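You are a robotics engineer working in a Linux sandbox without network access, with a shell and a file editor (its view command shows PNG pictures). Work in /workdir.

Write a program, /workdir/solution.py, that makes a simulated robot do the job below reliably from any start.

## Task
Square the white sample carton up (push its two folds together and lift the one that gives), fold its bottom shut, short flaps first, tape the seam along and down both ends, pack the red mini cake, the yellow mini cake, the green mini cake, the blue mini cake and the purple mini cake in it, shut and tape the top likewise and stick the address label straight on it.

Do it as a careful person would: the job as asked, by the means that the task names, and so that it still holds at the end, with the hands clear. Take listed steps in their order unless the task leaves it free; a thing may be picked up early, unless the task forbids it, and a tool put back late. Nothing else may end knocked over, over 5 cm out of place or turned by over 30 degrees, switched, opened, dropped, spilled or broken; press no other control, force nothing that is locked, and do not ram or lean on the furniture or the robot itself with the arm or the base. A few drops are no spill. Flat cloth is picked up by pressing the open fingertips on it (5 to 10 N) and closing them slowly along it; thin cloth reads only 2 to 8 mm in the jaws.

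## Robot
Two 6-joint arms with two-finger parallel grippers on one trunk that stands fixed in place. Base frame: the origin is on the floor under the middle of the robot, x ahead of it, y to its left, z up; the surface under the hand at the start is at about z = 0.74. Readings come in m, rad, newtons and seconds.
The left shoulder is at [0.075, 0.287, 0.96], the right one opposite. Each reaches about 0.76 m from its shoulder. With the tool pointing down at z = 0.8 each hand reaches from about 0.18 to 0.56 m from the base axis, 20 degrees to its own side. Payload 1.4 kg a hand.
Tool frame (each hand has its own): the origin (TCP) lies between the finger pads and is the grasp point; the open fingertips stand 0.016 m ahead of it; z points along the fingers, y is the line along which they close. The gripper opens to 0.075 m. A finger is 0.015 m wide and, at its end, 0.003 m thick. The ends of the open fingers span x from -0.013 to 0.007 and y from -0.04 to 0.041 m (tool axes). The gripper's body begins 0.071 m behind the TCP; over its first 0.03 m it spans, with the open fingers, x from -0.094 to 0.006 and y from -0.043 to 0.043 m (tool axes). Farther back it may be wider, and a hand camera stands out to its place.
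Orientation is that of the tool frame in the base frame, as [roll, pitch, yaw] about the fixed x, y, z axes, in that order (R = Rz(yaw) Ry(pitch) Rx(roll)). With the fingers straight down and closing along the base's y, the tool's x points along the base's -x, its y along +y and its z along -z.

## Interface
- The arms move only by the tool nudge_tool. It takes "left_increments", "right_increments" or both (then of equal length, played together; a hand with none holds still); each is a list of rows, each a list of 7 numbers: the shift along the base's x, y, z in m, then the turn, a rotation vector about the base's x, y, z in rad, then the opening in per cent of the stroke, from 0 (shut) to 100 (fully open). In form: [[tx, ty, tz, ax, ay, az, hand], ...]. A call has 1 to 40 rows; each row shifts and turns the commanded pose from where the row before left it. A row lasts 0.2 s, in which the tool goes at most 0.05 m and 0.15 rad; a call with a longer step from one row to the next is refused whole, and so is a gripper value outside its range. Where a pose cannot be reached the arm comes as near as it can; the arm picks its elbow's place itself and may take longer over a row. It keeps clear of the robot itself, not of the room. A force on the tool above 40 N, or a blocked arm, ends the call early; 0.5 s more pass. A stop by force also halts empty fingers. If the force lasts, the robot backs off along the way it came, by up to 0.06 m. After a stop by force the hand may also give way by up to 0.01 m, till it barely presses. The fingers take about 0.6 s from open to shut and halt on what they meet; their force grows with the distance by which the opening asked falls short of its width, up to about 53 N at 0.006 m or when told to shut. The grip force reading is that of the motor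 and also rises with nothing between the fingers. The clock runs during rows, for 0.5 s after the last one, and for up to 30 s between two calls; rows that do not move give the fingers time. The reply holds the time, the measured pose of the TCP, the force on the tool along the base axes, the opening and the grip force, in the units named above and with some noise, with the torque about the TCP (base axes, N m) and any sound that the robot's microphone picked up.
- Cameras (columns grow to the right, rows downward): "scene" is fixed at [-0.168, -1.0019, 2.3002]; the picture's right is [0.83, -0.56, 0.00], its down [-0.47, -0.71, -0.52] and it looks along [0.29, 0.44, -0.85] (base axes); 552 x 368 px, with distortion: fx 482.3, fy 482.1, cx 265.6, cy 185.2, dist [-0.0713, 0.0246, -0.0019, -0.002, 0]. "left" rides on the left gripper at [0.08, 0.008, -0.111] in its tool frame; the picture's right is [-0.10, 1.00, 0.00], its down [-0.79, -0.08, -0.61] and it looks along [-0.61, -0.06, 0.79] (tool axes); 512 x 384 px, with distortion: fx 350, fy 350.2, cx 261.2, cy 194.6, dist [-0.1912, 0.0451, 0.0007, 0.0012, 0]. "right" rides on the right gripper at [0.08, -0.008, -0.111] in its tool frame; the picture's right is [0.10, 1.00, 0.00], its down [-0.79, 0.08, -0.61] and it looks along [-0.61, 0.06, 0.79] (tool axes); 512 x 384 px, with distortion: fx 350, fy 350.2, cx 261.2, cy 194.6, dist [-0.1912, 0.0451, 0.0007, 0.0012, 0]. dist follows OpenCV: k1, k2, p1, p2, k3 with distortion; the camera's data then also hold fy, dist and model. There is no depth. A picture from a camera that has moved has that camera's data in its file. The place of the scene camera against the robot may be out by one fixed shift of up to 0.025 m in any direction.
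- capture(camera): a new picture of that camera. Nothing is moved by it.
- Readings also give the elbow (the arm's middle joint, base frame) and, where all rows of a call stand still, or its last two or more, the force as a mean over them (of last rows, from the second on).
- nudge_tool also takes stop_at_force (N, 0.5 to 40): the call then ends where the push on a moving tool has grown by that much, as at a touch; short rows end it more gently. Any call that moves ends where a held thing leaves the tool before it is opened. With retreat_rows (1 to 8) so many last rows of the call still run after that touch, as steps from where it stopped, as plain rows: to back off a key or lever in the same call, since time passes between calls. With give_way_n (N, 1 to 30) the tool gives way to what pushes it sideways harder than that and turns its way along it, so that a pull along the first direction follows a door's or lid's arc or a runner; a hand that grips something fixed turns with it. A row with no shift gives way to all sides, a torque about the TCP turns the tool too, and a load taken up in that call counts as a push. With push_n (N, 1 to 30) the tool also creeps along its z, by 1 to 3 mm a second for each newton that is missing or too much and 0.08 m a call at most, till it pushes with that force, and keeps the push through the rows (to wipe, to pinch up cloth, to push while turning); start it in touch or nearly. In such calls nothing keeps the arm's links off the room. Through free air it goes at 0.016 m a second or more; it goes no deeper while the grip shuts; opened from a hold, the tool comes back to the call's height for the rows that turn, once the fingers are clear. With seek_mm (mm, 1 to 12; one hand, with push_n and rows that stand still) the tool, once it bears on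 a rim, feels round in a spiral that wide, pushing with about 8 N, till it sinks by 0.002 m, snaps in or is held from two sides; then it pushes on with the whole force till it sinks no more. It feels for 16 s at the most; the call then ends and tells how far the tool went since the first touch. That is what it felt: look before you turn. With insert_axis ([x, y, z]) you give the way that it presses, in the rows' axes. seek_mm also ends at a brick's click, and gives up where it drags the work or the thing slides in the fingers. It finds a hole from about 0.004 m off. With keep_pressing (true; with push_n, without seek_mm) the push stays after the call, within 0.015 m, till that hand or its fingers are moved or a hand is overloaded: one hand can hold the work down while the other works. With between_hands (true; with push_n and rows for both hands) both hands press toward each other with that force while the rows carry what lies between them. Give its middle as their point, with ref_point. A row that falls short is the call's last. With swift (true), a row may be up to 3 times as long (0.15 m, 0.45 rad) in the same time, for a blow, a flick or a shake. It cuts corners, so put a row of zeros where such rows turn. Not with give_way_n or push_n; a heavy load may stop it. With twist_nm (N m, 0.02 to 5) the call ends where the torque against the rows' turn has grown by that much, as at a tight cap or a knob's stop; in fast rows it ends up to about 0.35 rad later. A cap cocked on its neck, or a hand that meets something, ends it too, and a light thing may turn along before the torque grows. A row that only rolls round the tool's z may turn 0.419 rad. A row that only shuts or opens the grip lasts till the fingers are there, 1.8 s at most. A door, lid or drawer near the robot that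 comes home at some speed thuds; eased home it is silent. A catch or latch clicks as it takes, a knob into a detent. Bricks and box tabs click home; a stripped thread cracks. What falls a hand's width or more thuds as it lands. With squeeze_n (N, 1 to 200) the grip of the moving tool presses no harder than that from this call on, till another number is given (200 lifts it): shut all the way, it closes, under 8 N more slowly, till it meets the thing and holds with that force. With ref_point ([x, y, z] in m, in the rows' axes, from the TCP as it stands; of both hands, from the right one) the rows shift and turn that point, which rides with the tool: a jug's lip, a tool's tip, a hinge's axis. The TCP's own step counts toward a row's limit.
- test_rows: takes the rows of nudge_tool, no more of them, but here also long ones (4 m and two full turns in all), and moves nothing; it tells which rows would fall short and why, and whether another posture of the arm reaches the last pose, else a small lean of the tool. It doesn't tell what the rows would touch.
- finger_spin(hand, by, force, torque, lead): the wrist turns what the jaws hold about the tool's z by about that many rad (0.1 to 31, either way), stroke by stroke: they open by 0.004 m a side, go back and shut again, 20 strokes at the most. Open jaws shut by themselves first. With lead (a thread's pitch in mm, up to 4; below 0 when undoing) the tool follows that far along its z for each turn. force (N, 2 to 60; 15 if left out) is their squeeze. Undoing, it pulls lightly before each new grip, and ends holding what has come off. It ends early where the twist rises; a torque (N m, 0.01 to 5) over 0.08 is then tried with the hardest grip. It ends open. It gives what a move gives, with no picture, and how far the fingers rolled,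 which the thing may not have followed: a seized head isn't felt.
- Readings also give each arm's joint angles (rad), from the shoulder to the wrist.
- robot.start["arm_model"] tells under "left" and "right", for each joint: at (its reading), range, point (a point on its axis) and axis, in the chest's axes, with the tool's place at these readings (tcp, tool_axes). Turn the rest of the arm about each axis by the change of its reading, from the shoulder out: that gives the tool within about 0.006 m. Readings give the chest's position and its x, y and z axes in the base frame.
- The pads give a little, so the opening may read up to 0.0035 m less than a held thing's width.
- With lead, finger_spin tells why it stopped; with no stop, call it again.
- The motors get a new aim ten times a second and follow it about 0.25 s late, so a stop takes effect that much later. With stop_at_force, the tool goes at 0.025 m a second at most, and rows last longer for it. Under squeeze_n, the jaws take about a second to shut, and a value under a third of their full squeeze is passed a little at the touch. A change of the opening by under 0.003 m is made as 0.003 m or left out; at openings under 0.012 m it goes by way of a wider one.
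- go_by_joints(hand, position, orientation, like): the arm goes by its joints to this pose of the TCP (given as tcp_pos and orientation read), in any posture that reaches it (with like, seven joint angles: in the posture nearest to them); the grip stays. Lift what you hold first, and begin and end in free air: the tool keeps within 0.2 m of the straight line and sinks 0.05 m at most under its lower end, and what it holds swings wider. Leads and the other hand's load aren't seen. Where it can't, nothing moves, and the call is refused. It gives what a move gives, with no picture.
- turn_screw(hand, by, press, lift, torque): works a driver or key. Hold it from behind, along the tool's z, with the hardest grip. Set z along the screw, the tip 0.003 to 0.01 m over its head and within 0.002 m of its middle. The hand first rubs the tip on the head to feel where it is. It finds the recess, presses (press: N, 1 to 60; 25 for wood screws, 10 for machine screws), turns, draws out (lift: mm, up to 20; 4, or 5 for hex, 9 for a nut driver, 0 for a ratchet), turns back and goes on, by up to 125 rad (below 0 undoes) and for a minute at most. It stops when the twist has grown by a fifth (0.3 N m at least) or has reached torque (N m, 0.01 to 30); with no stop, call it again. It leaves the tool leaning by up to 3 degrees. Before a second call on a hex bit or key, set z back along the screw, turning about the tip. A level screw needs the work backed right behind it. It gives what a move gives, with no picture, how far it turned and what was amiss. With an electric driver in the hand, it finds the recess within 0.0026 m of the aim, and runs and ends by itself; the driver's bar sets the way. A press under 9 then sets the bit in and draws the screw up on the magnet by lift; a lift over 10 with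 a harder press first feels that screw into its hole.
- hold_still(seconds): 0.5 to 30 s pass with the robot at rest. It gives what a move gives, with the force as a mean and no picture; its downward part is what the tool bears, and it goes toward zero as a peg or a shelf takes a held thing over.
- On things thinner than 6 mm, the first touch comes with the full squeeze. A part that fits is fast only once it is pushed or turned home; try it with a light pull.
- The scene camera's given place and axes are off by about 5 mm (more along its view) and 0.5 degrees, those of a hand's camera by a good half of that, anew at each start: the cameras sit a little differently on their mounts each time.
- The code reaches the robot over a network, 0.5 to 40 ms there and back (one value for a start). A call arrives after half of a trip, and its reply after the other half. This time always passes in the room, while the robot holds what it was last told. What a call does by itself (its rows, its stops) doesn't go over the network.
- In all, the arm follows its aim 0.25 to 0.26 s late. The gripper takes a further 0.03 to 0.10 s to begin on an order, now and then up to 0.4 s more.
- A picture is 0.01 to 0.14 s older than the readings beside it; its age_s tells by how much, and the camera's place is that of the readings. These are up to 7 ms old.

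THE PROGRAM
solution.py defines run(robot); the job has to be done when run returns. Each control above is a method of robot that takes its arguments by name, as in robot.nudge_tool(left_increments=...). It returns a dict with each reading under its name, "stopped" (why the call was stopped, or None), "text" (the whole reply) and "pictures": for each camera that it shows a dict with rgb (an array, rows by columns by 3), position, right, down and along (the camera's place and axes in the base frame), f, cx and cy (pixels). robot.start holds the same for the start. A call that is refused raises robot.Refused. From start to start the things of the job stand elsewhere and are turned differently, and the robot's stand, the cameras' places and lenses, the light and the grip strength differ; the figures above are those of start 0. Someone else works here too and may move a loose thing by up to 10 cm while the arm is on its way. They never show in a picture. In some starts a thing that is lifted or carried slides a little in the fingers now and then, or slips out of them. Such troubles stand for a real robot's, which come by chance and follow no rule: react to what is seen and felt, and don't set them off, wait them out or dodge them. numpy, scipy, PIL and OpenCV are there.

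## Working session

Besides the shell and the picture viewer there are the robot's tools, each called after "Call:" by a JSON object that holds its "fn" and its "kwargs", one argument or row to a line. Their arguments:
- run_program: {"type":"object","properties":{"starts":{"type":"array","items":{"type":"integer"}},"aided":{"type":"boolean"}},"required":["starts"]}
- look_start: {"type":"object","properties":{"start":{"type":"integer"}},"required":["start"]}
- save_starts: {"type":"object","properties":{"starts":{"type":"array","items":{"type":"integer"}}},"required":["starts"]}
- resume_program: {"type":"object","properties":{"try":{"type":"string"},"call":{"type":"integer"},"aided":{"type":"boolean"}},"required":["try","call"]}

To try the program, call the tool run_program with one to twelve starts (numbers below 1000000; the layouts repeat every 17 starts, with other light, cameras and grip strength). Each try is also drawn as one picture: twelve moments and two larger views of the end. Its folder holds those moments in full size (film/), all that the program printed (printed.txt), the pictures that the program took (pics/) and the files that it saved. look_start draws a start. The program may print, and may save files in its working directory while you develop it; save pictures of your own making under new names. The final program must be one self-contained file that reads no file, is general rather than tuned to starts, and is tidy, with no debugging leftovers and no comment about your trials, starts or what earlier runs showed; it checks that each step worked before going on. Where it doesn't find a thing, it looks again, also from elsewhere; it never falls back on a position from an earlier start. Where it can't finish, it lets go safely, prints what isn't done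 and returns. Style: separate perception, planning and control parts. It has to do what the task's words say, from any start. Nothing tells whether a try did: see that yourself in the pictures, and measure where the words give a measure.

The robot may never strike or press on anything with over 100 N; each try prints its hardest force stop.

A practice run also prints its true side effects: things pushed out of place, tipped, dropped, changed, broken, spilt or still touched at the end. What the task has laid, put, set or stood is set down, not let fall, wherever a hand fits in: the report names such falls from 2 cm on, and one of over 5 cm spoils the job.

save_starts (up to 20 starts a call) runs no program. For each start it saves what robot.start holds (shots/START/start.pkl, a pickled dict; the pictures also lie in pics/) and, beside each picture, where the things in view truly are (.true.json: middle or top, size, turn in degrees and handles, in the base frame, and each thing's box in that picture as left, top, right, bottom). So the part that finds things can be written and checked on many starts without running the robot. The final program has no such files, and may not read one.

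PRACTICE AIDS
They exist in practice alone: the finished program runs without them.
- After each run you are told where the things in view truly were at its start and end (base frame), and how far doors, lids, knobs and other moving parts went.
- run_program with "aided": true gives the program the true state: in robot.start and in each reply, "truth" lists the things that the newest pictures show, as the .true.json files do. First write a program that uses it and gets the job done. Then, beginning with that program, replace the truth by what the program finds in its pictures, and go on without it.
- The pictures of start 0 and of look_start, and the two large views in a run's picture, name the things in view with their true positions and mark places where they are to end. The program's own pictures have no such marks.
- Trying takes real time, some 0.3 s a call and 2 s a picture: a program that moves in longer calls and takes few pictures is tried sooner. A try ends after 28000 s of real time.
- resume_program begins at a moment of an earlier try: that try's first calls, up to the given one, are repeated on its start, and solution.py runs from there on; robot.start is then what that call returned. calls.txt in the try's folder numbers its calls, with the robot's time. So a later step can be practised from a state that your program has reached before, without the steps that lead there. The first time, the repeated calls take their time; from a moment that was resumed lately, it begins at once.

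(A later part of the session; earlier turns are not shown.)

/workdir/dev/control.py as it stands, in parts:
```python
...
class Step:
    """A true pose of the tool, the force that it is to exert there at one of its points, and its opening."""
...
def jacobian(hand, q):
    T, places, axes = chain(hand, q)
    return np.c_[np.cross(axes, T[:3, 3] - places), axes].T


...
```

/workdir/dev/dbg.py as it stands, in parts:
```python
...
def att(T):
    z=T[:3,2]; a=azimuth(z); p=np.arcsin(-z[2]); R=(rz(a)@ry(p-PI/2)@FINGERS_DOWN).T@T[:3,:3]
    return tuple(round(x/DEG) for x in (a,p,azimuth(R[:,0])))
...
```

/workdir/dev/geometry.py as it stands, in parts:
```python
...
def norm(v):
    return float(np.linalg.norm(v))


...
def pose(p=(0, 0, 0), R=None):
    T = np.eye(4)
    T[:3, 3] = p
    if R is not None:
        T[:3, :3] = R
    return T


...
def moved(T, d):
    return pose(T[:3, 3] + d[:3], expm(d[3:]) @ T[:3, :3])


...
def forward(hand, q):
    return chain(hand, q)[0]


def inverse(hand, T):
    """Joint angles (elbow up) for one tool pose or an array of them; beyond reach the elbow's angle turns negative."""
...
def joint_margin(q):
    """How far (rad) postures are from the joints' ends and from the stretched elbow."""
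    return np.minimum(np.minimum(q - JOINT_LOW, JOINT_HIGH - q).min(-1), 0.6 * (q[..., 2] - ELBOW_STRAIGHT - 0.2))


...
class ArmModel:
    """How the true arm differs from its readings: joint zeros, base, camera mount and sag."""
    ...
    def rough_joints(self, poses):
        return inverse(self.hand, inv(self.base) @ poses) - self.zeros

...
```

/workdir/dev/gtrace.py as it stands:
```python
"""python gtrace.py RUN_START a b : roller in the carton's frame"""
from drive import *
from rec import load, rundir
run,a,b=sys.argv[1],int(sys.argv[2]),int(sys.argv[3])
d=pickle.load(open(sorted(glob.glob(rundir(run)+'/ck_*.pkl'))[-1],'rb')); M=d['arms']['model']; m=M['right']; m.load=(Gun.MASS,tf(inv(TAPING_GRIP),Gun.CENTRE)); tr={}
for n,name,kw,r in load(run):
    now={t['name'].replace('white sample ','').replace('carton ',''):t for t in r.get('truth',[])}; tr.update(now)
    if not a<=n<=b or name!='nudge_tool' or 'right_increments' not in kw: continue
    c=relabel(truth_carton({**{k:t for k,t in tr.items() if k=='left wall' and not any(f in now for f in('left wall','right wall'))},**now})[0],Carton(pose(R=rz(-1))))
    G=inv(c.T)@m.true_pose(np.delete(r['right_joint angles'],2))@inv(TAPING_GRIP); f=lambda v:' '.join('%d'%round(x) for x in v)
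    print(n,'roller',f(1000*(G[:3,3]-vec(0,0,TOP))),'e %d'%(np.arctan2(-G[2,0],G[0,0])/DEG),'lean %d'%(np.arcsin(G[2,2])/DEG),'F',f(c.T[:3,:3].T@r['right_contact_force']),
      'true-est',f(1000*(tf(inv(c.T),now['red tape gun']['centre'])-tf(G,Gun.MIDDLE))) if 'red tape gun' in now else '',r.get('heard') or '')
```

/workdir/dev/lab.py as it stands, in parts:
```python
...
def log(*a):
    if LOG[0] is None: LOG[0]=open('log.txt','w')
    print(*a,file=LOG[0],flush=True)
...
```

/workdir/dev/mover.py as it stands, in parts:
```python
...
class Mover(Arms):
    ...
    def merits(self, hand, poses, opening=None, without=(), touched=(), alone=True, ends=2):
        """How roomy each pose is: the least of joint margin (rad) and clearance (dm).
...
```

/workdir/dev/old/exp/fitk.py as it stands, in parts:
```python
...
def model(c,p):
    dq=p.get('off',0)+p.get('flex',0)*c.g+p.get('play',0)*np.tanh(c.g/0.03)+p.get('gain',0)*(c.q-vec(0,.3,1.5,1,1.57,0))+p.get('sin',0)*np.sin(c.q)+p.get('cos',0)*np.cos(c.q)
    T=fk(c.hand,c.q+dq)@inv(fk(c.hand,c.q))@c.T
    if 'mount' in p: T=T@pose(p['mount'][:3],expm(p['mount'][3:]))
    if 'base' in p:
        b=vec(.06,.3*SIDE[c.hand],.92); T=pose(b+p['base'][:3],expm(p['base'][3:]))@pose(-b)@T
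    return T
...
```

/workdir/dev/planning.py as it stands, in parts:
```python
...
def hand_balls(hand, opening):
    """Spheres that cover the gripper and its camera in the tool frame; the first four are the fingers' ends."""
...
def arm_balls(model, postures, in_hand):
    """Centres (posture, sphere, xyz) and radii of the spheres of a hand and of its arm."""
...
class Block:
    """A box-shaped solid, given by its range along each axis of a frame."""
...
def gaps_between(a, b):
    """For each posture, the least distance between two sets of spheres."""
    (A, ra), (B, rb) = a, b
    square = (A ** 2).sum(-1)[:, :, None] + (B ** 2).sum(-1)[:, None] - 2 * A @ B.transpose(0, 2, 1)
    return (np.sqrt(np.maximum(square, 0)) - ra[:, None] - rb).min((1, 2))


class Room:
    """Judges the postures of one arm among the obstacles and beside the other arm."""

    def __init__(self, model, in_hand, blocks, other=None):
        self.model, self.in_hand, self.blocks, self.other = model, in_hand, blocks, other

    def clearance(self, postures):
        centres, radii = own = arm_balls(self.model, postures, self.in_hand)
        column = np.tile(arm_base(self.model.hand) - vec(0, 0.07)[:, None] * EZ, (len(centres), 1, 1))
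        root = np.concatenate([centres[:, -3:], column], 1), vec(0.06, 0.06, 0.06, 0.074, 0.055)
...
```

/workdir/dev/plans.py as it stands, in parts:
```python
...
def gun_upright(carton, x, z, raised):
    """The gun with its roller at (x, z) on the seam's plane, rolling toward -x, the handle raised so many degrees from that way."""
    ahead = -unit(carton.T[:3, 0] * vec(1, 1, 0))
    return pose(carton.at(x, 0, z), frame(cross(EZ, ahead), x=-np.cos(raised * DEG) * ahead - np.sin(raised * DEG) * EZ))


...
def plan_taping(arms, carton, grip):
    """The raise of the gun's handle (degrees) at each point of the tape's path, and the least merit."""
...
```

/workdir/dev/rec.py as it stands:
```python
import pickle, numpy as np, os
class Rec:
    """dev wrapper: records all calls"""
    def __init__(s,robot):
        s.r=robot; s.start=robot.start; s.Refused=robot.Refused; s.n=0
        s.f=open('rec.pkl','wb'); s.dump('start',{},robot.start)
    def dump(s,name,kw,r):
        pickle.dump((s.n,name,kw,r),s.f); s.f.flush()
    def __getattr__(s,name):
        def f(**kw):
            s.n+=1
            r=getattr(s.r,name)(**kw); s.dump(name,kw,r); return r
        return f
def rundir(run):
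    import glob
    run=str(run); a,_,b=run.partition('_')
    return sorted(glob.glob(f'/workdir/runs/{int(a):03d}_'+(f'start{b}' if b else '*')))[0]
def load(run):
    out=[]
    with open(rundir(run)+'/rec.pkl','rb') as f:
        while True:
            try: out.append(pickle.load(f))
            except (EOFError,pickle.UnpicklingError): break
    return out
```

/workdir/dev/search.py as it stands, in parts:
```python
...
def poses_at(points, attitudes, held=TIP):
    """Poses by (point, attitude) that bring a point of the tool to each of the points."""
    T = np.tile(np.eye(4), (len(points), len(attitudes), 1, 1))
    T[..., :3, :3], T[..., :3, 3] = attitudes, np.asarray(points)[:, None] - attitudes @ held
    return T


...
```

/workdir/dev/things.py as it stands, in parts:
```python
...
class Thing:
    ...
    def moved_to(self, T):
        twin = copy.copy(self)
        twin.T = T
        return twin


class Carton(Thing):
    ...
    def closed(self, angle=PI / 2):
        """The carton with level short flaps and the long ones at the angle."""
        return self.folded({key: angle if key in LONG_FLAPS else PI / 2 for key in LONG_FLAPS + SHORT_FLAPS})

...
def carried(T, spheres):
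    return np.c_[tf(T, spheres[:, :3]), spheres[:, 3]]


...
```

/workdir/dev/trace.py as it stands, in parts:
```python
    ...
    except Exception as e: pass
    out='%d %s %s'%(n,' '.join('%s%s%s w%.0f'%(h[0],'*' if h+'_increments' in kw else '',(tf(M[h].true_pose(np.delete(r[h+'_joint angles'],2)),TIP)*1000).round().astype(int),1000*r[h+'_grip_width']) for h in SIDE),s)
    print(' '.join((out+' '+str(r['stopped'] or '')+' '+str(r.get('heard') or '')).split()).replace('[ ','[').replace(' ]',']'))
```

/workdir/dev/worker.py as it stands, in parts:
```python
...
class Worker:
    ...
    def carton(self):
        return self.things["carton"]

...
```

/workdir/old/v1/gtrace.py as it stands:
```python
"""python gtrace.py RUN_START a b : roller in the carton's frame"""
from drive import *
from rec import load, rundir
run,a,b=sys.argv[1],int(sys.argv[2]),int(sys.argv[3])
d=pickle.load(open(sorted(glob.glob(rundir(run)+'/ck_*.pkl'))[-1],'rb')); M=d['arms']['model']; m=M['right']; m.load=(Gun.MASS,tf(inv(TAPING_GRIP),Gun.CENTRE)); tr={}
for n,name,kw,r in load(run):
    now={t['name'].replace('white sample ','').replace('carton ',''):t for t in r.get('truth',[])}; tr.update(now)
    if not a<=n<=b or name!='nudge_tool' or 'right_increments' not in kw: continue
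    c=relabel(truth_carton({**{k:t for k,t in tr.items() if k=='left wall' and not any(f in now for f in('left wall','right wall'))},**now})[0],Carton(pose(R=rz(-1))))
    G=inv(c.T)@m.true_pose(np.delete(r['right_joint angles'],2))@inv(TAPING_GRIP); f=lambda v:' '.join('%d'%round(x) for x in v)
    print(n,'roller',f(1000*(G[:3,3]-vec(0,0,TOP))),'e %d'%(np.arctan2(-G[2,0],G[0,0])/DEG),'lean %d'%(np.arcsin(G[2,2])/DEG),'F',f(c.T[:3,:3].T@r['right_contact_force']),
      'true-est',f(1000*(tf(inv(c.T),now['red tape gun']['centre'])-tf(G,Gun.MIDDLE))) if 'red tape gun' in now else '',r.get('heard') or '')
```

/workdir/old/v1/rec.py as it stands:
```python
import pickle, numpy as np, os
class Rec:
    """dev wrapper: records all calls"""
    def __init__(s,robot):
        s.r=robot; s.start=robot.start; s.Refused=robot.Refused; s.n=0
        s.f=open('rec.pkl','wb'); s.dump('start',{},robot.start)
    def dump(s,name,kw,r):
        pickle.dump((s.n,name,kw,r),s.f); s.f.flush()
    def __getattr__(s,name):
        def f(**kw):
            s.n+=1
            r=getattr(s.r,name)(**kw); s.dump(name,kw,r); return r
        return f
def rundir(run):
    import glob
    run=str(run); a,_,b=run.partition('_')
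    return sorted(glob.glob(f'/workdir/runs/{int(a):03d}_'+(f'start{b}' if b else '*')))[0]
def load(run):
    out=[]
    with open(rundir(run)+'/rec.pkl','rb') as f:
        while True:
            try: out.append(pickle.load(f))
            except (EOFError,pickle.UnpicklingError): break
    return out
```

```bash
cd /workdir/dev; grep -h "other arm" ../runs/0[4-6]*/log.txt | grep TEXT | cut -c1-60 | head -20; grep -l "other arm" ../runs/0*/log.txt; cat > /tmp/x.py <<'E'
from drive import *
from rec import load
import re
for f in sorted(glob.glob('/workdir/runs/0*/log.txt')):
    ns=[int(l.split()[1]) for l in open(f) if l.startswith('TEXT') and 'other arm' in l]
    if not ns: continue
    run=f.split('/')[3].replace('start','')
    for n,name,kw,r in load(run):
        if n in ns:
            sp={}
            for h in SIDE:
                q=np.delete(r[h+'_joint angles'],2); sp[h]=arm_balls(ArmModel(h),q,hand_balls(h,r[h+'_grip_width']))
            (A,ra),(B,rb)=sp['left'],sp['right']; D=np.linalg.norm(A[0][:,None]-B[0],axis=2)-ra[:,None]-rb
            o=np.argsort(D.ravel())[:4]
            print(run,n,[k[0] for k in kw if 'incr' in k],re.search(r'short by [^)]*',r['text'])[0],[(int(k//len(rb)),int(k%len(rb)),round(float(D.ravel()[k]),3)) for k in o])
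print(len(ra))
E
./py /tmp/x.py
```

```text
TEXT 315 right hand out of reach, approached as far as the a
TEXT 0 right hand out of reach, approached as far as the arm
TEXT 630 right hand out of reach, approached as far as the a
TEXT 254 right hand out of reach, approached as far as the a
TEXT 260 right hand out of reach, approached as far as the a
TEXT 427 right hand out of reach, approached as far as the a
TEXT 442 right hand out of reach, approached as far as the a
../runs/039_start3/log.txt
../runs/054_start3/log.txt
../runs/055_start3/log.txt
../runs/062_start3/log.txt
../runs/068_start16/log.txt
../runs/068_start21/log.txt
039_3 313 ['r'] short by 0.009 m and 0.017 rad [(36, 29, 0.029), (35, 29, 0.034), (34, 29, 0.044), (37, 29, 0.047)]
054_3 315 ['r'] short by 0.005 m and 0.0 rad [(34, 19, 0.067), (34, 18, 0.067), (33, 10, 0.068), (32, 0, 0.069)]
055_3 0 [] short by 0.005 m and 0.0 rad [(34, 19, 0.067), (34, 18, 0.067), (33, 10, 0.068), (32, 0, 0.069)]
062_3 630 ['r'] short by 0.006 m and 0.035 rad [(31, 0, 0.041), (32, 0, 0.042), (32, 2, 0.046), (32, 1, 0.046)]
068_16 254 ['r'] short by 0.005 m and 0.0 rad [(10, 23, 0.011), (8, 23, 0.012), (10, 22, 0.02), (18, 29, 0.021)]
068_16 260 ['r'] short by 0.01 m and 0.0 rad [(8, 23, 0.025), (10, 29, 0.027), (4, 23, 0.032), (18, 29, 0.032)]
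068_16 427 ['r', 'l'] short by 0.012 m and 0.052 rad [(23, 0, 0.02), (23, 1, 0.024), (22, 0, 0.024), (22, 1, 0.026)]
068_21 442 ['r', 'l'] short by 0.009 m and 0.017 rad [(31, 0, 0.019), (31, 1, 0.02), (32, 1, 0.023), (32, 3, 0.026)]
39
```

```bash
cd /workdir/dev; cat > /tmp/x.py <<'E'
from drive import *
from rec import load
import re
for run,a,b in (('62_3',627,630),('66_3',0,999),('68_16',418,427),('68_21',436,442)):
    for n,name,kw,r in load(run):
        if a<=n<=b and name=='nudge_tool' and .017<r['right_grip_width']<.03 and 'left_increments' in kw and 'right_increments' in kw:
            sp={}
            for h in SIDE:
                q=np.delete(r[h+'_joint angles'],2); sh=hand_balls(h,r[h+'_grip_width'])
                if h=='right': sh=np.vstack([sh,carried(inv(TAPING_GRIP),Gun.BALLS)])
                sp[h]=arm_balls(ArmModel(h),q,sh)
            (A,ra),(B,rb)=sp['left'],sp['right']; D=np.linalg.norm(A[0][:,None]-B[0],axis=2)-ra[:,None]-rb
            if D.min()>.03: continue
            o=np.argsort(D.ravel())[:2]
            s=re.search(r'short by [^)]*',r['text'])
            E=D.copy(); E[:,29:29+len(Gun.BALLS)]=9; k=E.argmin()
            print(run,n,s and s[0],[(int(k//len(rb)),int(k%len(rb)),round(float(D.ravel()[k]),3)) for k in list(o)+[k]],np.round(r['left_orientation'],2) if n==b else '')
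E
./py /tmp/x.py; ./py gtrace.py 68_16 420 427
```

```text
66_3 644 None [(1, 29, 0.021), (0, 29, 0.021), (18, 1, 0.054)] 
66_3 645 None [(15, 40, 0.022), (15, 39, 0.022), (31, 1, 0.055)] 
66_3 646 None [(15, 33, 0.023), (12, 40, 0.024), (31, 0, 0.051)] 
66_3 647 None [(34, 48, 0.023), (12, 33, 0.023), (32, 0, 0.049)] 
66_3 655 None [(12, 34, 0.028), (12, 35, 0.03), (32, 0, 0.098)] 
66_3 656 None [(12, 35, 0.025), (12, 34, 0.025), (31, 0, 0.085)] 
68_16 424 None [(12, 41, 0.024), (0, 29, 0.025), (29, 1, 0.045)] 
68_16 425 None [(12, 39, -0.001), (12, 38, 0.005), (22, 1, 0.033)] 
68_16 426 None [(26, 41, -0.005), (12, 39, -0.004), (23, 0, 0.023)] 
68_16 427 short by 0.012 m and 0.052 rad [(25, 38, -0.005), (12, 40, -0.005), (23, 0, 0.02)] [-2.65  0.1  -2.85]
68_21 437 None [(0, 29, 0.028), (1, 29, 0.028), (29, 1, 0.079)] 
68_21 438 None [(2, 29, 0.006), (3, 29, 0.006), (29, 1, 0.047)] 
68_21 439 None [(12, 40, 0.002), (26, 32, 0.005), (31, 1, 0.032)] 
68_21 440 None [(27, 32, -0.009), (26, 32, -0.009), (31, 1, 0.016)] 
68_21 441 None [(27, 32, -0.008), (28, 32, -0.008), (31, 0, 0.019)] 
68_21 442 short by 0.009 m and 0.017 rad [(27, 32, -0.009), (28, 32, -0.009), (31, 0, 0.019)] [-2.44  0.24 -2.86]
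423 roller -25 -1 6 e 80 lean 0 F 2 2 9 true-est -2 -1 6 rip, rip
424 roller -69 0 7 e 75 lean 1 F 2 -1 7 true-est -1 0 5 rip
425 roller -98 -2 8 e 66 lean 0 F 2 0 5 true-est 0 -1 4 rip
426 roller -109 -1 9 e 55 lean 0 F 2 -1 5 true-est 0 -1 2 rip
427 roller -110 0 10 e 53 lean 0 F 1 0 3 true-est 0 -2 3 
```

```bash
cd /workdir/dev; sed -i "s/(('62_3',627,630).*:/(('39_3',312,313),('54_3',313,315),('62_3',628,630)):/; s/ and 'left_increments' in kw//; s/D.min()>.03/D.min()>.13/" /tmp/x.py; ./py /tmp/x.py; cat dbg.py; cat dry.py | head -70; ls ../runs/068_start16 | grep ck_ | tr '\n' ' '; ls ../runs/068_start21 | grep ck_ | tr '\n' ' '
```

```text
39_3 312 None [(37, 49, 0.046), (10, 48, 0.049), (37, 49, 0.046)] 
39_3 313 short by 0.009 m and 0.017 rad [(36, 49, 0.029), (35, 49, 0.034), (36, 49, 0.029)] [3.   0.94 1.56]
54_3 313 None [(12, 37, 0.02), (12, 42, 0.023), (12, 0, 0.047)] 
54_3 314 None [(12, 35, 0.022), (12, 36, 0.025), (34, 18, 0.076)] 
54_3 315 short by 0.005 m and 0.0 rad [(34, 48, 0.02), (33, 48, 0.021), (34, 19, 0.067)] [-2.7   0.81  2.17]
62_3 628 None [(3, 29, 0.015), (2, 29, 0.015), (31, 1, 0.049)] 
62_3 629 None [(33, 48, 0.011), (12, 40, 0.012), (31, 0, 0.041)] 
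62_3 630 short by 0.006 m and 0.035 rad [(33, 48, 0.007), (34, 48, 0.008), (31, 0, 0.041)] [-2.41  0.57  2.63]
from dry import *
def ck(pattern):
    f=sorted(glob.glob('/workdir/runs/'+pattern))[-1]
    d=Dry(pickle.load(open(f,'rb'))['reading']); job=Job(d); load_checkpoint(job,d,f); d.T=dict(job.arms.aim); return job
def att(T):
    z=T[:3,2]; a=azimuth(z); p=np.arcsin(-z[2]); R=(rz(a)@ry(p-PI/2)@FINGERS_DOWN).T@T[:3,:3]
    return tuple(round(x/DEG) for x in (a,p,azimuth(R[:,0])))
def why(arms,hand,T,opening=None,carton=None,skip=(),ends=2):
    m=arms.model[hand]; q=m.rough_joints(T); M=np.minimum(q-JOINT_LOW,JOINT_HIGH-q); M[2]=min(M[2],.6*(q[2]-ELBOW_STRAIGHT-.2))
    S=arms.shape(hand,opening)[ends:]; C,R=arm_balls(m,q,S); w=[]
    for name,t in arms.things.items():
        bl=(carton or t).blocks(skip) if name=='carton' else t.blocks()
        D=np.array([b.distance(C[0])-R for b in bl]); k,j=np.unravel_index(D.argmin(),D.shape); w.append((D.min(),'%s%d/b%d'%(name,k,j+ends)))
    w.append((Room(m,S,[Block(np.eye(4),(5,6),(5,6),(5,6))]).clearance(q)[0],'self'))
    return '%s %s J%d %.2f '%(tf(T,TIP),att(T),M.argmin()+1,M.min())+' '.join('%s %.0f'%(n,1000*d) for d,n in sorted(w)[:2])
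"""dry run of the job against an ideal robot and world: python dry.py LAYOUT|CHECKPOINT [until] [noise]"""
from drive import *
import drive, lab
class Dry:
    class Refused(Exception): pass
    def __init__(s,start):
        s.r={k:v for k,v in start.items() if k!='truth'}; s.r['pictures']=pickle.load(open('/workdir/shots/3/start.pkl','rb'))['pictures']; s.start=s.r; s.t=0; s.n=0
        s.T={h:forward(h,np.delete(s.r[h+'_joint angles'],2)) for h in SIDE}; s.truth={}; s.cakes=[]; s.all_cakes={}
    def reply(s):
        r=dict(s.r); r['stopped']=None; r['text']=''; r['time']=s.t; s.n+=1
        for h in SIDE:
            r[h+'_joint angles']=np.insert(inverse(h,s.T[h]),2,0); r[h+'_tcp_pos']=s.T[h][:3,3]; r[h+'_orientation']=Rotation.from_matrix(s.T[h][:3,:3]).as_euler('xyz')
        return r
    def nudge_tool(s,**k):
        n=0
        for h in SIDE:
            for row in k.get(h+'_increments',[]):
                assert norm(row[:3])<=.05 and norm(row[3:6])<=.15, row
                s.T[h]=moved(s.T[h],np.array(row[:6]))
            n=max(n,len(k.get(h+'_increments',[])))
        s.t+=n*.2+.5; return s.reply()
    def go_by_joints(s,hand,position,orientation,like=None):
        s.T[hand]=pose(position,Rotation.from_euler('xyz',orientation).as_matrix()); s.t+=2; return s.reply()
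    def hold_still(s,seconds): s.t+=seconds; return s.reply()
    def capture(s,camera): return s.reply()
class DryJob(Job):
    noise=0
    def jitter(s,c):
        return c.moved_to(turned(shifted(c.T,np.r_[s.rnd.normal(0,s.noise*.01,2),0]),rz(s.rnd.normal(0,s.noise*3*DEG)),c.T[:3,3]))
    def look(s,hands,on_wood=None): s.arms.rest(); s.pics+=len(hands); return []
    def is_taped(s):
        if s.carton.shut:
            s.view_from(["right"], s.carton.at(END, 0, 0.02), 0.33, s.carton.T[:3, :3] @ vec(-0.75, 0.3, -0.6))
            J.require(unit(tf(s.arms.aimed('right'),(.08,0,-.111))-s.carton.at(END,0,TOP))@s.carton.T[:3,0]-.3,'wall view')
        return False
    def is_labelled(s): return False
def dry(what,until=None,noise=0.,seed=0,verbose=True):
    os.makedirs('/workdir/tmp/dry',exist_ok=True); os.chdir('/workdir/tmp/dry')
    W.find_carton=lambda guesses,ev: guesses[0] if sys._getframe(2).f_code.co_name in('make_room','slide_to','hold_long_flaps','pack') else job.jitter(guesses[0])
    W.find=lambda t,*a,**k:t; W.likeness=W.stays=J.share=lambda *a:1; W.find_moved=lambda *a:{}; J.holds=lambda *a:True
    J.confirm=W.confirm=lambda *a: None
    low=[]
    def require(merit,what):
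        if merit<float(os.environ.get("LOW",.1)): low.append('%s %.2f'%(what,merit))
    import search, plans
    J.require=W.require=search.require=plans.require=require
    Arms.where=lambda s,h: s.aimed(h) if h in s.goal else s.model[h].true_pose(s.joints(h))
    Arms.width=lambda s,h: .022 if h in job.loads and job.loads[h][0]=='gun' else .05
    if isinstance(what,str):
        d=Dry(pickle.load(open(what,'rb'))['reading']); job=DryJob(d); load_checkpoint(job,d,what); d.T=dict(job.arms.aim)
    else:
        d=Dry(pickle.load(open('/workdir/shots/3/start.pkl','rb'))); job=DryJob(d); job.things.update(what); job.stage=1; job.arms.swing({h:[PARK[h]] for h in SIDE})
    job.noise,job.rnd,job.pics=noise,np.random.default_rng(seed),0; out=[]
    for name,(_,f) in list(zip(NAMES+['home'],job.steps()+[(0,job.return_gun)]))[job.stage:NAMES.index(until)+1 if until else None]:
        t,c=d.t,time.time(); del low[:]
        try: f()
        except Exception as e:
            if verbose: traceback.print_exc()
            out.append('%s FAILED %r %s %s'%(name,e,low,[x.name for x in traceback.extract_tb(e.__traceback__)[1:]])); print(out[-1]) if verbose else 0; break
        if low: out.append('%s: %s'%(name,'; '.join(low)))
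        if verbose: print('%-9s %4.0fs cpu %.1f %s'%(name,d.t-t,time.time()-c,'; '.join(low)),flush=True)
    return job,out,d.t
def layout(k): return pickle.load(open('/workdir/tmp/lay_%d.pkl'%(k%17),'rb'))
if __name__=='__main__':
    a=sys.argv[1:]+[None]*3
    job,_,t=dry(layout(int(a[0])) if a[0].isdigit() else a[0],a[1] if a[1]!='-' else None,float(a[2] or 0)); print('total %.0f s, %d pictures'%(t,job.pics))
ck_051_upend.pkl ck_092_upend.pkl ck_103_upend.pkl ck_115_upend.pkl ck_127_upend.pkl ck_139_upend.pkl ck_153_upend.pkl ck_164_upend.pkl ck_176_upend.pkl ck_180_upend.pkl ck_208_upend.pkl ck_219_upend.pkl ck_223_upend.pkl ck_247_upend.pkl ck_273_bottom.pkl ck_304_bottom.pkl ck_323_bottom.pkl ck_340_bottom.pkl ck_370_bottom.pkl ck_388_bottom.pkl ck_448_bottom.pkl ck_051_upend.pkl ck_109_upend.pkl ck_121_upend.pkl ck_125_upend.pkl ck_153_upend.pkl ck_163_upend.pkl ck_167_upend.pkl ck_189_upend.pkl ck_200_bottom.pkl ck_212_bottom.pkl ck_230_bottom.pkl ck_243_bottom.pkl ck_255_bottom.pkl ck_273_bottom.pkl ck_290_bottom.pkl ck_321_bottom.pkl ck_339_bottom.pkl ck_371_bottom.pkl ck_393_bottom.pkl ck_404_bottom.pkl ck_464_bottom.pkl ck_474_bottom.pkl 
```

```bash
cd /workdir/dev; cat > cmd.py <<'E'
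from drive import *
from rec import load, rundir
import re
class Any:
    def __setstate__(s,d): pass
    def extend(s,x): pass
    def append(s,x): pass
class U(pickle.Unpickler):
    def find_class(s,m,n):
        try: return super().find_class(m,n)
        except Exception: return Any
def commands(run,ck,first):
    """yields n, kw, reply, commanded poses (as if all rows had been played)"""
    aim=dict(U(open(glob.glob('/workdir/runs/'+ck)[0],'rb')).load()['arms']['aim'])
    for n,name,kw,r in load(run):
        if n<=first: continue
        if name=='go_by_joints': aim[kw['hand']]=pose(kw['position'],Rotation.from_euler('xyz',kw['orientation']).as_matrix())
        if name=='nudge_tool':
            s=re.search(r'out of reach[^\n]*?row (\d+)',r['text'])
            for h in SIDE:
                for row in kw.get(h+'_increments',[])[:int(s[1]) if s else None]: aim[h]=moved(aim[h],np.array(row[:6]))
            yield n,kw,r,dict(aim)
E
cat > /tmp/x.py <<'E'
from cmd import *
for run,ck,first,a,b in (('54_3','054_start3/ck_281*',None,312,315),('62_3','062_start3/ck_603*',603,627,630),('66_3','064_start3/ck_616*',616,640,660),('68_16','068_start16/ck_388*',388,424,427),('68_21','068_start21/ck_404*',404,438,442),('68_16','068_start16/ck_247*',247,253,254)):
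    for n,kw,r,aim in commands(run,ck,first or 281):
        if n>b: break
        if n<a: continue
        sp={}
        for h in SIDE:
            q=inverse(h,aim[h]); sh=hand_balls(h,r[h+'_grip_width'])
            if h=='right': sh=np.vstack([sh,carried(inv(TAPING_GRIP),Gun.BALLS)])
            sp[h]=arm_balls(ArmModel(h),q,sh)
        (A,ra),(B,rb)=sp['left'],sp['right']; D=np.linalg.norm(A[0][:,None]-B[0],axis=2)-ra[:,None]-rb
        s=re.search(r'short by [^)]*',r['text'])
        E=D.copy(); E[:,29:29+len(Gun.BALLS)]=9
        if E.min()<.05 or s: print(run,n,s and s[0],[(int(k//len(rb)),int(k%len(rb)),round(float(D.ravel()[k]),3)) for k in [D.argmin()]+list(np.argsort(E.ravel())[:2])],[round(norm(aim[h][:3,3]-r[h+'_tcp_pos']),3) for h in SIDE])
E
mv cmd.py cmds.py; sed -i 's/from cmd import/from cmds import/' /tmp/x.py; ./py /tmp/x.py
```

```text
54_3 314 None [(34, 48, 0.003), (32, 0, 0.036), (33, 0, 0.044)] [0.11, 0.022]
54_3 315 short by 0.005 m and 0.0 rad [(34, 48, 0.006), (33, 1, 0.026), (32, 0, 0.027)] [0.11, 0.031]
62_3 629 None [(15, 29, 0.016), (32, 1, 0.026), (33, 1, 0.033)] [0.116, 0.012]
62_3 630 short by 0.006 m and 0.035 rad [(34, 48, 0.0), (32, 1, 0.019), (33, 1, 0.022)] [0.116, 0.012]
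66_3 646 None [(15, 31, 0.035), (32, 1, 0.046), (32, 0, 0.05)] [0.128, 0.024]
66_3 647 None [(18, 29, 0.005), (33, 1, 0.026), (33, 0, 0.034)] [0.128, 0.019]
66_3 648 None [(15, 29, 0.012), (33, 0, 0.027), (33, 1, 0.028)] [0.127, 0.025]
66_3 649 None [(15, 29, 0.013), (33, 0, 0.035), (33, 1, 0.044)] [0.128, 0.014]
66_3 656 None [(34, 48, 0.025), (32, 0, 0.049), (32, 1, 0.049)] [0.137, 0.027]
68_16 425 None [(12, 32, 0.033), (31, 1, 0.04), (30, 1, 0.041)] [0.098, 0.038]
68_16 426 None [(33, 48, 0.006), (31, 0, 0.017), (31, 1, 0.019)] [0.098, 0.023]
68_16 427 short by 0.012 m and 0.052 rad [(12, 31, -0.002), (31, 0, 0.008), (32, 1, 0.01)] [0.098, 0.016]
68_21 439 None [(12, 29, 0.022), (31, 1, 0.036), (32, 1, 0.045)] [0.132, 0.036]
68_21 440 None [(12, 29, 0.003), (32, 1, 0.014), (32, 3, 0.023)] [0.134, 0.022]
68_21 441 None [(32, 41, -0.006), (33, 1, 0.004), (33, 3, 0.01)] [0.134, 0.03]
68_21 442 short by 0.009 m and 0.017 rad [(32, 41, -0.006), (33, 1, -0.002), (33, 3, 0.006)] [0.134, 0.038]
68_16 253 None [(10, 23, 0.014), (10, 23, 0.014), (8, 23, 0.016)] [0.007, 0.016]
68_16 254 short by 0.005 m and 0.0 rad [(10, 23, 0.007), (10, 23, 0.007), (8, 23, 0.007)] [0.006, 0.01]
```

```bash
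cd /workdir/dev; export OMP_NUM_THREADS=1 OPENBLAS_NUM_THREADS=1; cat > /tmp/x.py <<'E'
from dbg import *
job=ck('068_start16/ck_388*'); arms=job.arms; c0=job.carton.closed()
def pushed(hand,q,F,at):
    out=[]
    for x in q:
        J=jacobian(hand,x); out.append(x+J.T@Step(forward(hand,x),F,at).wrench/STIFFNESS)
    return np.array(out)
def ev(carton,spots,force=17):
    arms.things['carton']=carton; R=carton.T[:3,:3]
    raises,merit=plan_taping(arms,carton,TAPING_GRIP)
    path=[(x,z,r,fx,fz) for (x,z,_,_,fx,fz),r in zip(TAPE_PATH,raises)][HAND_OVER:]+[(-WALL_RUN,TAPE_PATH[-1][1],r,4,0) for r in (42,50,56)]
    q=arms.model['right'].rough_joints(np.array([gun_upright(carton,x,z,r)@TAPING_GRIP for x,z,r,_,_ in path]))
    qc=np.concatenate([pushed('right',[a],R@vec(p[3],0,p[4]+4),inv(TAPING_GRIP)[:3,3]) for a,p in zip(q,path)])
    sh=hand_balls('right',.022)
    real=arm_balls(arms.model['right'],q,np.vstack([sh,carried(inv(TAPING_GRIP),Gun.BALLS)])); cm=arm_balls(arms.model['right'],qc,sh)
    A=ATTITUDES[ATTITUDES[:,2,2]<-.55]
    poses=poses_at([carton.at(x,y,TOP+.002) for x,y in spots],A).reshape(-1,4,4)
    top=[Block(carton.T,(-END,END),(-WIDTH/2,WIDTH/2),(-TOP,TOP))]
    m=np.minimum(*(arms.merits('left',T,0,('carton',),top,True,ends=4) for T in (poses,pose(.05*EZ)@poses)))
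    ok=np.flatnonzero(m>.02); 
    if not len(ok): return 'none'
    ql=arms.model['left'].rough_joints(poses[ok]); shl=hand_balls('left',0)
    g=lambda own,o:np.min([gaps_between(own,(c[None],o[1])) for c in o[0]],0)
    g1=g(arm_balls(arms.model['left'],ql,shl),real); k=np.argsort(-g1)[:150]
    qp=pushed('left',ql[k],-force*EZ,TIP)
    g2=g(arm_balls(arms.model['left'],qp,shl),cm)
    s=np.minimum(g1[k]-.005,g2-.028); b=s.argmax(); i=ok[k[b]]
    return 'tape %.2f  score %.0f real %.0f cmd %.0f own %.2f cmdmargin %.2f spot %s att %s'%(merit,1000*s[b],1000*g1[k[b]],1000*g2[b],m[i],joint_margin(qp[b]),spots[i//len(A)],att(poses[i]))
spots=[(-0.097,0.046),(-0.08,0.054),(-0.055,0.066),(-.1,.068),(-.08,.07),(-.02,.07),(.02,.07)]
for z in (.877,.792):
  for x,y in ((.43,-.205),(.44,-.23),(.46,-.21)):
    for yaw in (-59,-55,-51,-47,-43):
        print(z,x,y,yaw,ev(c0.moved_to(pose((x,y,z),rz(yaw*DEG))),spots),flush=True)
E
./py /tmp/x.py
```

```text
0.877 0.43 -0.205 -59 tape 0.24  score 19 real 30 cmd 47 own 0.35 cmdmargin 0.51 spot (-0.1, 0.068) att (-90, 40, -50)
0.877 0.43 -0.205 -55 tape 0.18  score 33 real 38 cmd 74 own 0.06 cmdmargin 0.28 spot (-0.1, 0.068) att (-105, 40, -100)
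0.877 0.43 -0.205 -51 tape 0.06  score 35 real 40 cmd 70 own 0.33 cmdmargin 0.49 spot (-0.08, 0.07) att (-90, 40, -50)
0.877 0.43 -0.205 -47 tape -0.05  score 36 real 41 cmd 86 own 0.38 cmdmargin 0.53 spot (-0.08, 0.07) att (-90, 40, -75)
0.877 0.43 -0.205 -43 tape -0.11  score 37 real 42 cmd 109 own 0.10 cmdmargin 0.30 spot (-0.08, 0.07) att (-105, 40, -100)
0.877 0.44 -0.23 -59 tape 0.24  score 19 real 30 cmd 47 own 0.22 cmdmargin 0.41 spot (-0.1, 0.068) att (-90, 40, -50)
0.877 0.44 -0.23 -55 tape 0.24  score 32 real 37 cmd 61 own 0.28 cmdmargin 0.45 spot (-0.1, 0.068) att (-90, 40, -50)
0.877 0.44 -0.23 -51 tape 0.16  score 35 real 40 cmd 70 own 0.19 cmdmargin 0.38 spot (-0.08, 0.07) att (-90, 40, -50)
0.877 0.44 -0.23 -47 tape -0.34  score 36 real 41 cmd 90 own 0.26 cmdmargin 0.43 spot (-0.08, 0.07) att (-90, 40, -75)
0.877 0.44 -0.23 -43 tape -0.44  score 36 real 41 cmd 100 own 0.30 cmdmargin 0.46 spot (-0.08, 0.07) att (-90, 40, -75)
0.877 0.46 -0.21 -59 tape 0.24  score 13 real 18 cmd 47 own 0.18 cmdmargin 0.36 spot (-0.1, 0.068) att (-90, 40, -75)
0.877 0.46 -0.21 -55 tape 0.24  score 24 real 37 cmd 52 own 0.22 cmdmargin 0.40 spot (-0.1, 0.068) att (-90, 40, -50)
0.877 0.46 -0.21 -51 tape 0.17  score 34 real 39 cmd 70 own 0.14 cmdmargin 0.34 spot (-0.08, 0.07) att (-90, 40, -75)
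0.877 0.46 -0.21 -47 tape -0.35  score 36 real 41 cmd 85 own 0.20 cmdmargin 0.38 spot (-0.08, 0.07) att (-90, 40, -75)
0.877 0.46 -0.21 -43 tape -0.45  score 36 real 41 cmd 100 own 0.25 cmdmargin 0.42 spot (-0.08, 0.07) att (-90, 40, -75)
0.792 0.43 -0.205 -59 tape 0.24  score 27 real 32 cmd 59 own 0.26 cmdmargin 0.36 spot (-0.1, 0.068) att (-105, 40, -100)
0.792 0.43 -0.205 -55 tape 0.18  score 36 real 41 cmd 75 own 0.18 cmdmargin 0.30 spot (-0.08, 0.07) att (-105, 40, -100)
0.792 0.43 -0.205 -51 tape 0.06  score 37 real 42 cmd 84 own 0.24 cmdmargin 0.35 spot (-0.08, 0.07) att (-105, 40, -100)
0.792 0.43 -0.205 -47 tape -0.05  score 37 real 42 cmd 93 own 0.29 cmdmargin 0.39 spot (-0.08, 0.07) att (-105, 40, -100)
0.792 0.43 -0.205 -43 tape -0.03  score 37 real 42 cmd 103 own 0.33 cmdmargin 0.43 spot (-0.08, 0.07) att (-105, 40, -100)
0.792 0.44 -0.23 -59 tape 0.24  score 28 real 33 cmd 62 own 0.09 cmdmargin 0.23 spot (-0.1, 0.068) att (-105, 40, -100)
0.792 0.44 -0.23 -55 tape 0.24  score 33 real 40 cmd 61 own 0.37 cmdmargin 0.48 spot (-0.08, 0.07) att (-90, 40, -50)
0.792 0.44 -0.23 -51 tape 0.16  score 37 real 42 cmd 87 own 0.04 cmdmargin 0.20 spot (-0.08, 0.07) att (-105, 40, -100)
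0.792 0.44 -0.23 -47 tape 0.13  score 37 real 42 cmd 96 own 0.13 cmdmargin 0.26 spot (-0.08, 0.07) att (-105, 40, -100)
0.792 0.44 -0.23 -43 tape -0.01  score 37 real 42 cmd 106 own 0.19 cmdmargin 0.31 spot (-0.08, 0.07) att (-105, 40, -100)
0.792 0.46 -0.21 -59 tape 0.24  score 16 real 37 cmd 44 own 0.38 cmdmargin 0.49 spot (-0.1, 0.068) att (-90, 40, -50)
0.792 0.46 -0.21 -55 tape 0.24  score 32 real 37 cmd 71 own 0.04 cmdmargin 0.20 spot (-0.1, 0.068) att (-105, 40, -100)
0.792 0.46 -0.21 -51 tape 0.24  score 35 real 40 cmd 67 own 0.36 cmdmargin 0.47 spot (-0.08, 0.07) att (-90, 40, -50)
0.792 0.46 -0.21 -47 tape 0.19  score 36 real 41 cmd 86 own 0.38 cmdmargin 0.50 spot (-0.08, 0.07) att (-90, 40, -75)
0.792 0.46 -0.21 -43 tape -0.34  score 37 real 42 cmd 106 own 0.09 cmdmargin 0.22 spot (-0.08, 0.07) att (-105, 40, -100)
```

```bash
cd /workdir/dev; F='s/ z\[[^]]*\]//; s/l\*?\[[^]]*\] w[0-9]+ //; s/ \/ [-0-9 ]*x\^/ ^/; s/LRNF //; s/yaw //; s/shear //'; ./py trace.py 68_21 213 226 | sed -E "$F"; echo; ./py trace.py 68_16 305 319 | sed -E "$F"; grep "SEE\|TROUBLE" ../runs/068_start21/log.txt | sed -n '8,17p' | sed -E 's/ z\[[^]]*\]//; s/ \/ 0 0 0 0//' | cut -c1-150
```

```text
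213 r[307 -269 1014] w75 [0.448 -0.203 0.876] -58.6 0.9 0 0 -28 -22 ^0
214 r*[539 -290 1033] w35 [0.447 -0.203 0.876] -58.6 0.9 0 0 -28 -22 ^0
215 r*[541 -291 980] w35 [0.447 -0.203 0.876] -58.6 0.9 0 0 -28 -22 ^0
216 r*[538 -291 981] w35 [0.447 -0.203 0.876] -58.6 0.9 0 0 -28 -22 ^0
217 r*[537 -291 980] w3 [0.447 -0.204 0.876] -58.6 0.9 0 2 -28 -22 ^0
218 r*[516 -256 963] w3 [0.447 -0.202 0.876] -58.5 1.0 0 44 -28 -22 ^0
219 r*[513 -250 956] w3 [0.447 -0.203 0.876] -58.3 0.8 0 54 -28 -22 ^0
220 r*[512 -242 948] w20 [0.441 -0.193 0.876] -58.5 7.9 0 51 -28 -22 ^0
221 r*[508 -238 947] w34 [0.441 -0.192 0.876] -58.6 7.3 0 47 -28 -22 ^0
222 r*[508 -236 941] w40 [0.441 -0.192 0.876] -58.6 7.3 0 54 -28 -22 ^0
223 r*[515 -233 934] w41 [0.448 -0.189 0.876] -58.5 6.6 0 64 -28 -22 ^0
224 r*[526 -229 931] w41 [0.458 -0.188 0.877] -57.0 6.4 0 67 -28 -22 ^-1
225 r[526 -229 931] w41 [0.458 -0.188 0.877] -57.0 6.4 0 67 -28 -22 ^-1
226 r*[499 -227 993] w40 [0.43 -0.179 0.876] -56.3 9.3 0 37 -28 -22 ^0

305 r[315 -323 1086] w74 [0.443 -0.211 0.876] -59.2 0.7 1 0 -28 -22 ^0
306 r*[535 -293 1031] w35 [0.443 -0.211 0.876] -59.2 0.7 1 0 -28 -22 ^0
307 r*[538 -294 979] w35 [0.443 -0.211 0.876] -59.2 0.7 1 0 -28 -22 ^0
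308 r*[538 -295 979] w35 [0.443 -0.211 0.876] -59.2 0.7 1 0 -28 -22 ^0
309 r*[538 -294 981] w35 [0.443 -0.211 0.876] -59.2 0.7 1 0 -28 -22 ^0
310 r*[539 -294 983] w3 [0.442 -0.208 0.877] -59.0 1.4 1 0 -28 -22 ^0
311 r*[516 -255 964] w3 [0.44 -0.208 0.876] -59.1 1.6 1 44 -28 -22 ^0
312 r*[512 -249 957] w3 [0.441 -0.207 0.876] -59.1 1.2 1 54 -28 -22 ^0
313 r*[510 -245 949] w20 [0.44 -0.207 0.876] -59.0 1.2 1 53 -28 -22 ^0
314 r*[507 -240 947] w34 [0.44 -0.207 0.876] -59.0 1.2 1 52 -28 -22 ^0
315 r*[501 -230 929] w40 [0.44 -0.207 0.876] -59.0 1.2 1 78 -28 -22 ^0
316 r*[500 -228 913] w40 [0.44 -0.207 0.876] -59.0 1.2 1 97 -28 -22 ^0
317 r*[501 -228 914] w40 [0.44 -0.207 0.876] -59.0 1.2 1 97 -28 -22 ^0
318 r[501 -228 914] w40 [0.44 -0.207 0.876] -59.0 1.2 1 97 -28 -22 ^0
319 r*[499 -228 988] w40 [0.439 -0.205 0.876] -58.8 1.3 1 56 -28 -22 ^0
SEE 189 lean_over at [ 0.416 -0.217  0.828] yaw -88.1 shear -1.3 LRNF 2 0 -4 -4 off 3 1 0.0 like 0.98 ERR -6 -4 0.3 z-0 sh-0.2 fl 2 0 -4 -4
SEE 200 stand_up at [ 0.428 -0.208  0.877] yaw -68.5 shear 2.7 LRNF -2 0 -2 10 off -12 2 1.5 like 0.96 ERR -2 -5 -0.3 z0 sh-0.0 fl -2 0 -2 2
SEE 212 spread at [ 0.441 -0.209  0.877] yaw -59.0 shear 0.0 LRNF 2 2 -27 -23 off 1 1 0.0 like 0.91 ERR -7 -6 -0.4 z0 sh-0.9 fl 2 2 2 -1
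SEE 230 fold_alone at [ 0.424 -0.185  0.877] yaw -56.3 shear 8.0 LRNF 2 38 -27 -23 off -17 24 2.7 like 0.95 ERR -6 -6 -0.0 z0 sh-1.3 fl 2 1 1 -1
TROUBLE 230 the right flap has sprung back < close:259 fold_right_flap:209 confirm:21
SEE 243 recover at [ 0.422 -0.185  0.877] yaw -56.3 shear 8.0 LRNF 2 36 -27 -23 off -2 0 -0.0 like 0.95 ERR -8 -6 -0.0 z0 sh-1.3 fl 2 -1 1 -1
SEE 255 spread at [ 0.439 -0.213  0.877] yaw -58.6 shear 2.7 LRNF 2 36 -27 -27 off -1 -3 0.4 like 0.90 ERR -7 -5 -0.6 z0 sh0.2 fl 2 -1 1 1
SEE 273 fold_alone at [ 0.439 -0.211  0.877] yaw -57.9 shear 1.3 LRNF 2 56 -27 -29 off 0 2 0.8 like 0.94 ERR -7 -4 0.2 z0 sh-1.0 fl 2 -2 1 -1
SEE 290 crease at [ 0.441 -0.215  0.877] yaw -59.4 shear 1.3 LRNF 2 94 -27 -29 off 2 -4 -1.5 like 0.94 ERR -6 -4 -0.2 z0 sh-1.0 fl 2 -1 1 -1
SEE 321 fold_far_flap at [ 0.433 -0.219  0.877] yaw -56.3 shear 1.3 LRNF 85 90 -27 48 off -8 -4 3.1 like 0.88 ERR -7 -3 -0.4 z0 sh-1.0 fl -0 1 1 -0
```

```bash
cd /workdir/dev; cat ed.py; cat geometry.py | sed -n 1,238p | grep -n "^def \|^class \|    def \|^[A-Z_]* *=\|^import\|^from" | tr '\n' ';' | cut -c1-2500; cat pv.py
```

```text
"""dev helper: replace whole functions/methods by name"""
import re
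def put(path,new,name=None,after=None):
    s=open(path).read(); new=new.strip('\n')+'\n'
    ind=re.match(r' *',new)[0]; own=re.search(r'(?:def|class) (\w+)',new)[1]
    def span(n):
        m=re.search(r'^%s(?:def|class) %s\b'%(ind,n),s,re.M); assert m,n
        e=re.compile(r'\n\n+(?= {0,%d}\S)|\n*\Z'%len(ind)).search(s,m.end()); return m.start(),e.start()+1
    if after: a=b=span(after)[1]; new=('\n' if ind else '\n\n')+new
    else: a,b=span(name or own)
    open(path,'w').write(s[:a]+new+s[b:])
def cut(path,name):
    s=open(path).read(); m=re.search(r'^( *)(?:def|class) %s\b'%name,s,re.M)
    e=re.compile(r'\n\n+(?= {0,%d}\S)|\n*\Z'%len(m[1])).search(s,m.end()); open(path,'w').write(s[:m.start()]+s[e.end():])
def sub(path,a,b,n=1):
    s=open(path).read(); assert s.count(a)>=1 and (n==0 or s.count(a)==n),(s.count(a),a); open(path,'w').write(s.replace(a,b))
1:import contextlib;2:import copy;3:import functools;4:import itertools;5:import re;7:import cv2;8:import numpy as np;9:from scipy.optimize import least_squares;10:from scipy.sparse import coo_matrix;11:from scipy.sparse.csgraph import connected_components;12:from scipy.spatial.transform import Rotation;17:PI = np.pi;18:DEG = PI / 180;20:TABLE_Z = 0.74;21:SIDE = {"left": 1, "right": -1};22:OTHER = {"left": "right", "right": "left"};25:class Failure(Exception):;29:def vec(*values):;33:def norm(v):;37:def unit(v):;41:def wrap(angle, period=2 * PI):;45:def heading(angle):;49:def azimuth(v):;53:def rx(a):;58:def ry(a):;63:def rz(a):;68:def expm(v):;72:def logm(R):;76:def cross(a, b):;80:def pose(p=(0, 0, 0), R=None):;88:def inv(T):;92:def tf(T, points):;96:def shifted(T, shift):;100:def raised(T, height):;104:def drawn_back(T, distance):;109:def turned(T, R, about):;114:def frame(z, x=None, y=None):;123:def placed(R,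 point, at):;128:def difference(A, B):;133:def moved(T, d):;137:JOINT_LOW = vec(-2.583, -1.535, 0.035, -1.535, 0.035, -2.059);138:JOINT_HIGH = vec(3.019, 2.059, 3.054, 1.535, 3.106, 2.059);139:ELBOW_STRAIGHT = np.arctan2(0.06, 0.245);140:TOOL_AXES = np.array([[0, 0, 1.0], [0, 1, 0], [-1, 0, 0]]);141:WRIST_TO_TCP = vec(0.044, 0, 0.1663);142:FINGERS_DOWN = np.diag([-1.0, 1, -1]);145:def arm_base(hand):;149:def chain(hand, q):;166:def forward(hand, q):;170:def inverse(hand, T):;190:def joint_margin(q):;195:def wrist_reach(postures):;201:class ArmModel:;207:    def __init__(self, hand, errors=None):;215:    def sag(self, q):;226:    def true_pose(self, q, sag=None):;229:    def joints_for(self, T):;234:    def rough_joints(self, poses):;237:    def margin(self, poses):;
"""perception evaluation helpers"""
from drive import *
import finders as F
def surveys(): return sorted(glob.glob('/workdir/runs/067*/see_052*'))+sorted(glob.glob('/workdir/runs/045*/see_052*'))
@functools.lru_cache(None)
def pal(start):
    d=pickle.load(open(sorted(glob.glob('/workdir/runs/*_start%d/see_0*_things.pkl'%start))[-1],'rb'))
    return {h:Palette([v for v in d['views'] if v.hand==h]) for h in SIDE},d['true']['bench']
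def sample(f):
    f=f if f[0]=='/' else sorted(glob.glob('/workdir/runs/'+f))[-1]
    d=pickle.load(open(f,'rb')); P,b=pal(int(f.split('_start')[1].split('/')[0])); A=dict(zip(SIDE,d.get('arms',(None,None))))
    d['ev']=[Evidence(v,P[v.hand],A[OTHER[v.hand]],(lambda p:np.abs(b.inside(p)-.25)<.25) if d['kind']=='carton' else None) for v in d['views'] if v.hand]; return d
def overlay(e,things,cols=((0,255,0),(0,0,255),(255,0,0)),sc=1.):
    im=e.view.rgb[...,::-1].copy(); im[e.known==0,0]=110; im=cv2.resize(im,None,fx=sc,fy=sc,interpolation=cv2.INTER_AREA if sc<1 else cv2.INTER_CUBIC)
    for t,c in zip(things,itertools.cycle(cols)):
        if t is None: continue
        for a,b in (e.view.project(Outline(t,e.view.eye).pieces)+.5)*sc-.5:
            if min(a.min(),b.min())>-300: cv2.line(im,tuple(((.8*a+.2*b)*16).astype(int).tolist()),tuple(((.2*a+.8*b)*16).astype(int).tolist()),c,1,cv2.LINE_AA,4)
    return im
def sheet(ims,cols):
    ims=list(ims)
    while len(ims)%cols: ims.append(ims[0]*0)
    cv2.imwrite('/workdir/tmp/m.png',np.vstack([np.hstack(ims[i:i+cols]) for i in range(0,len(ims),cols)]))
```

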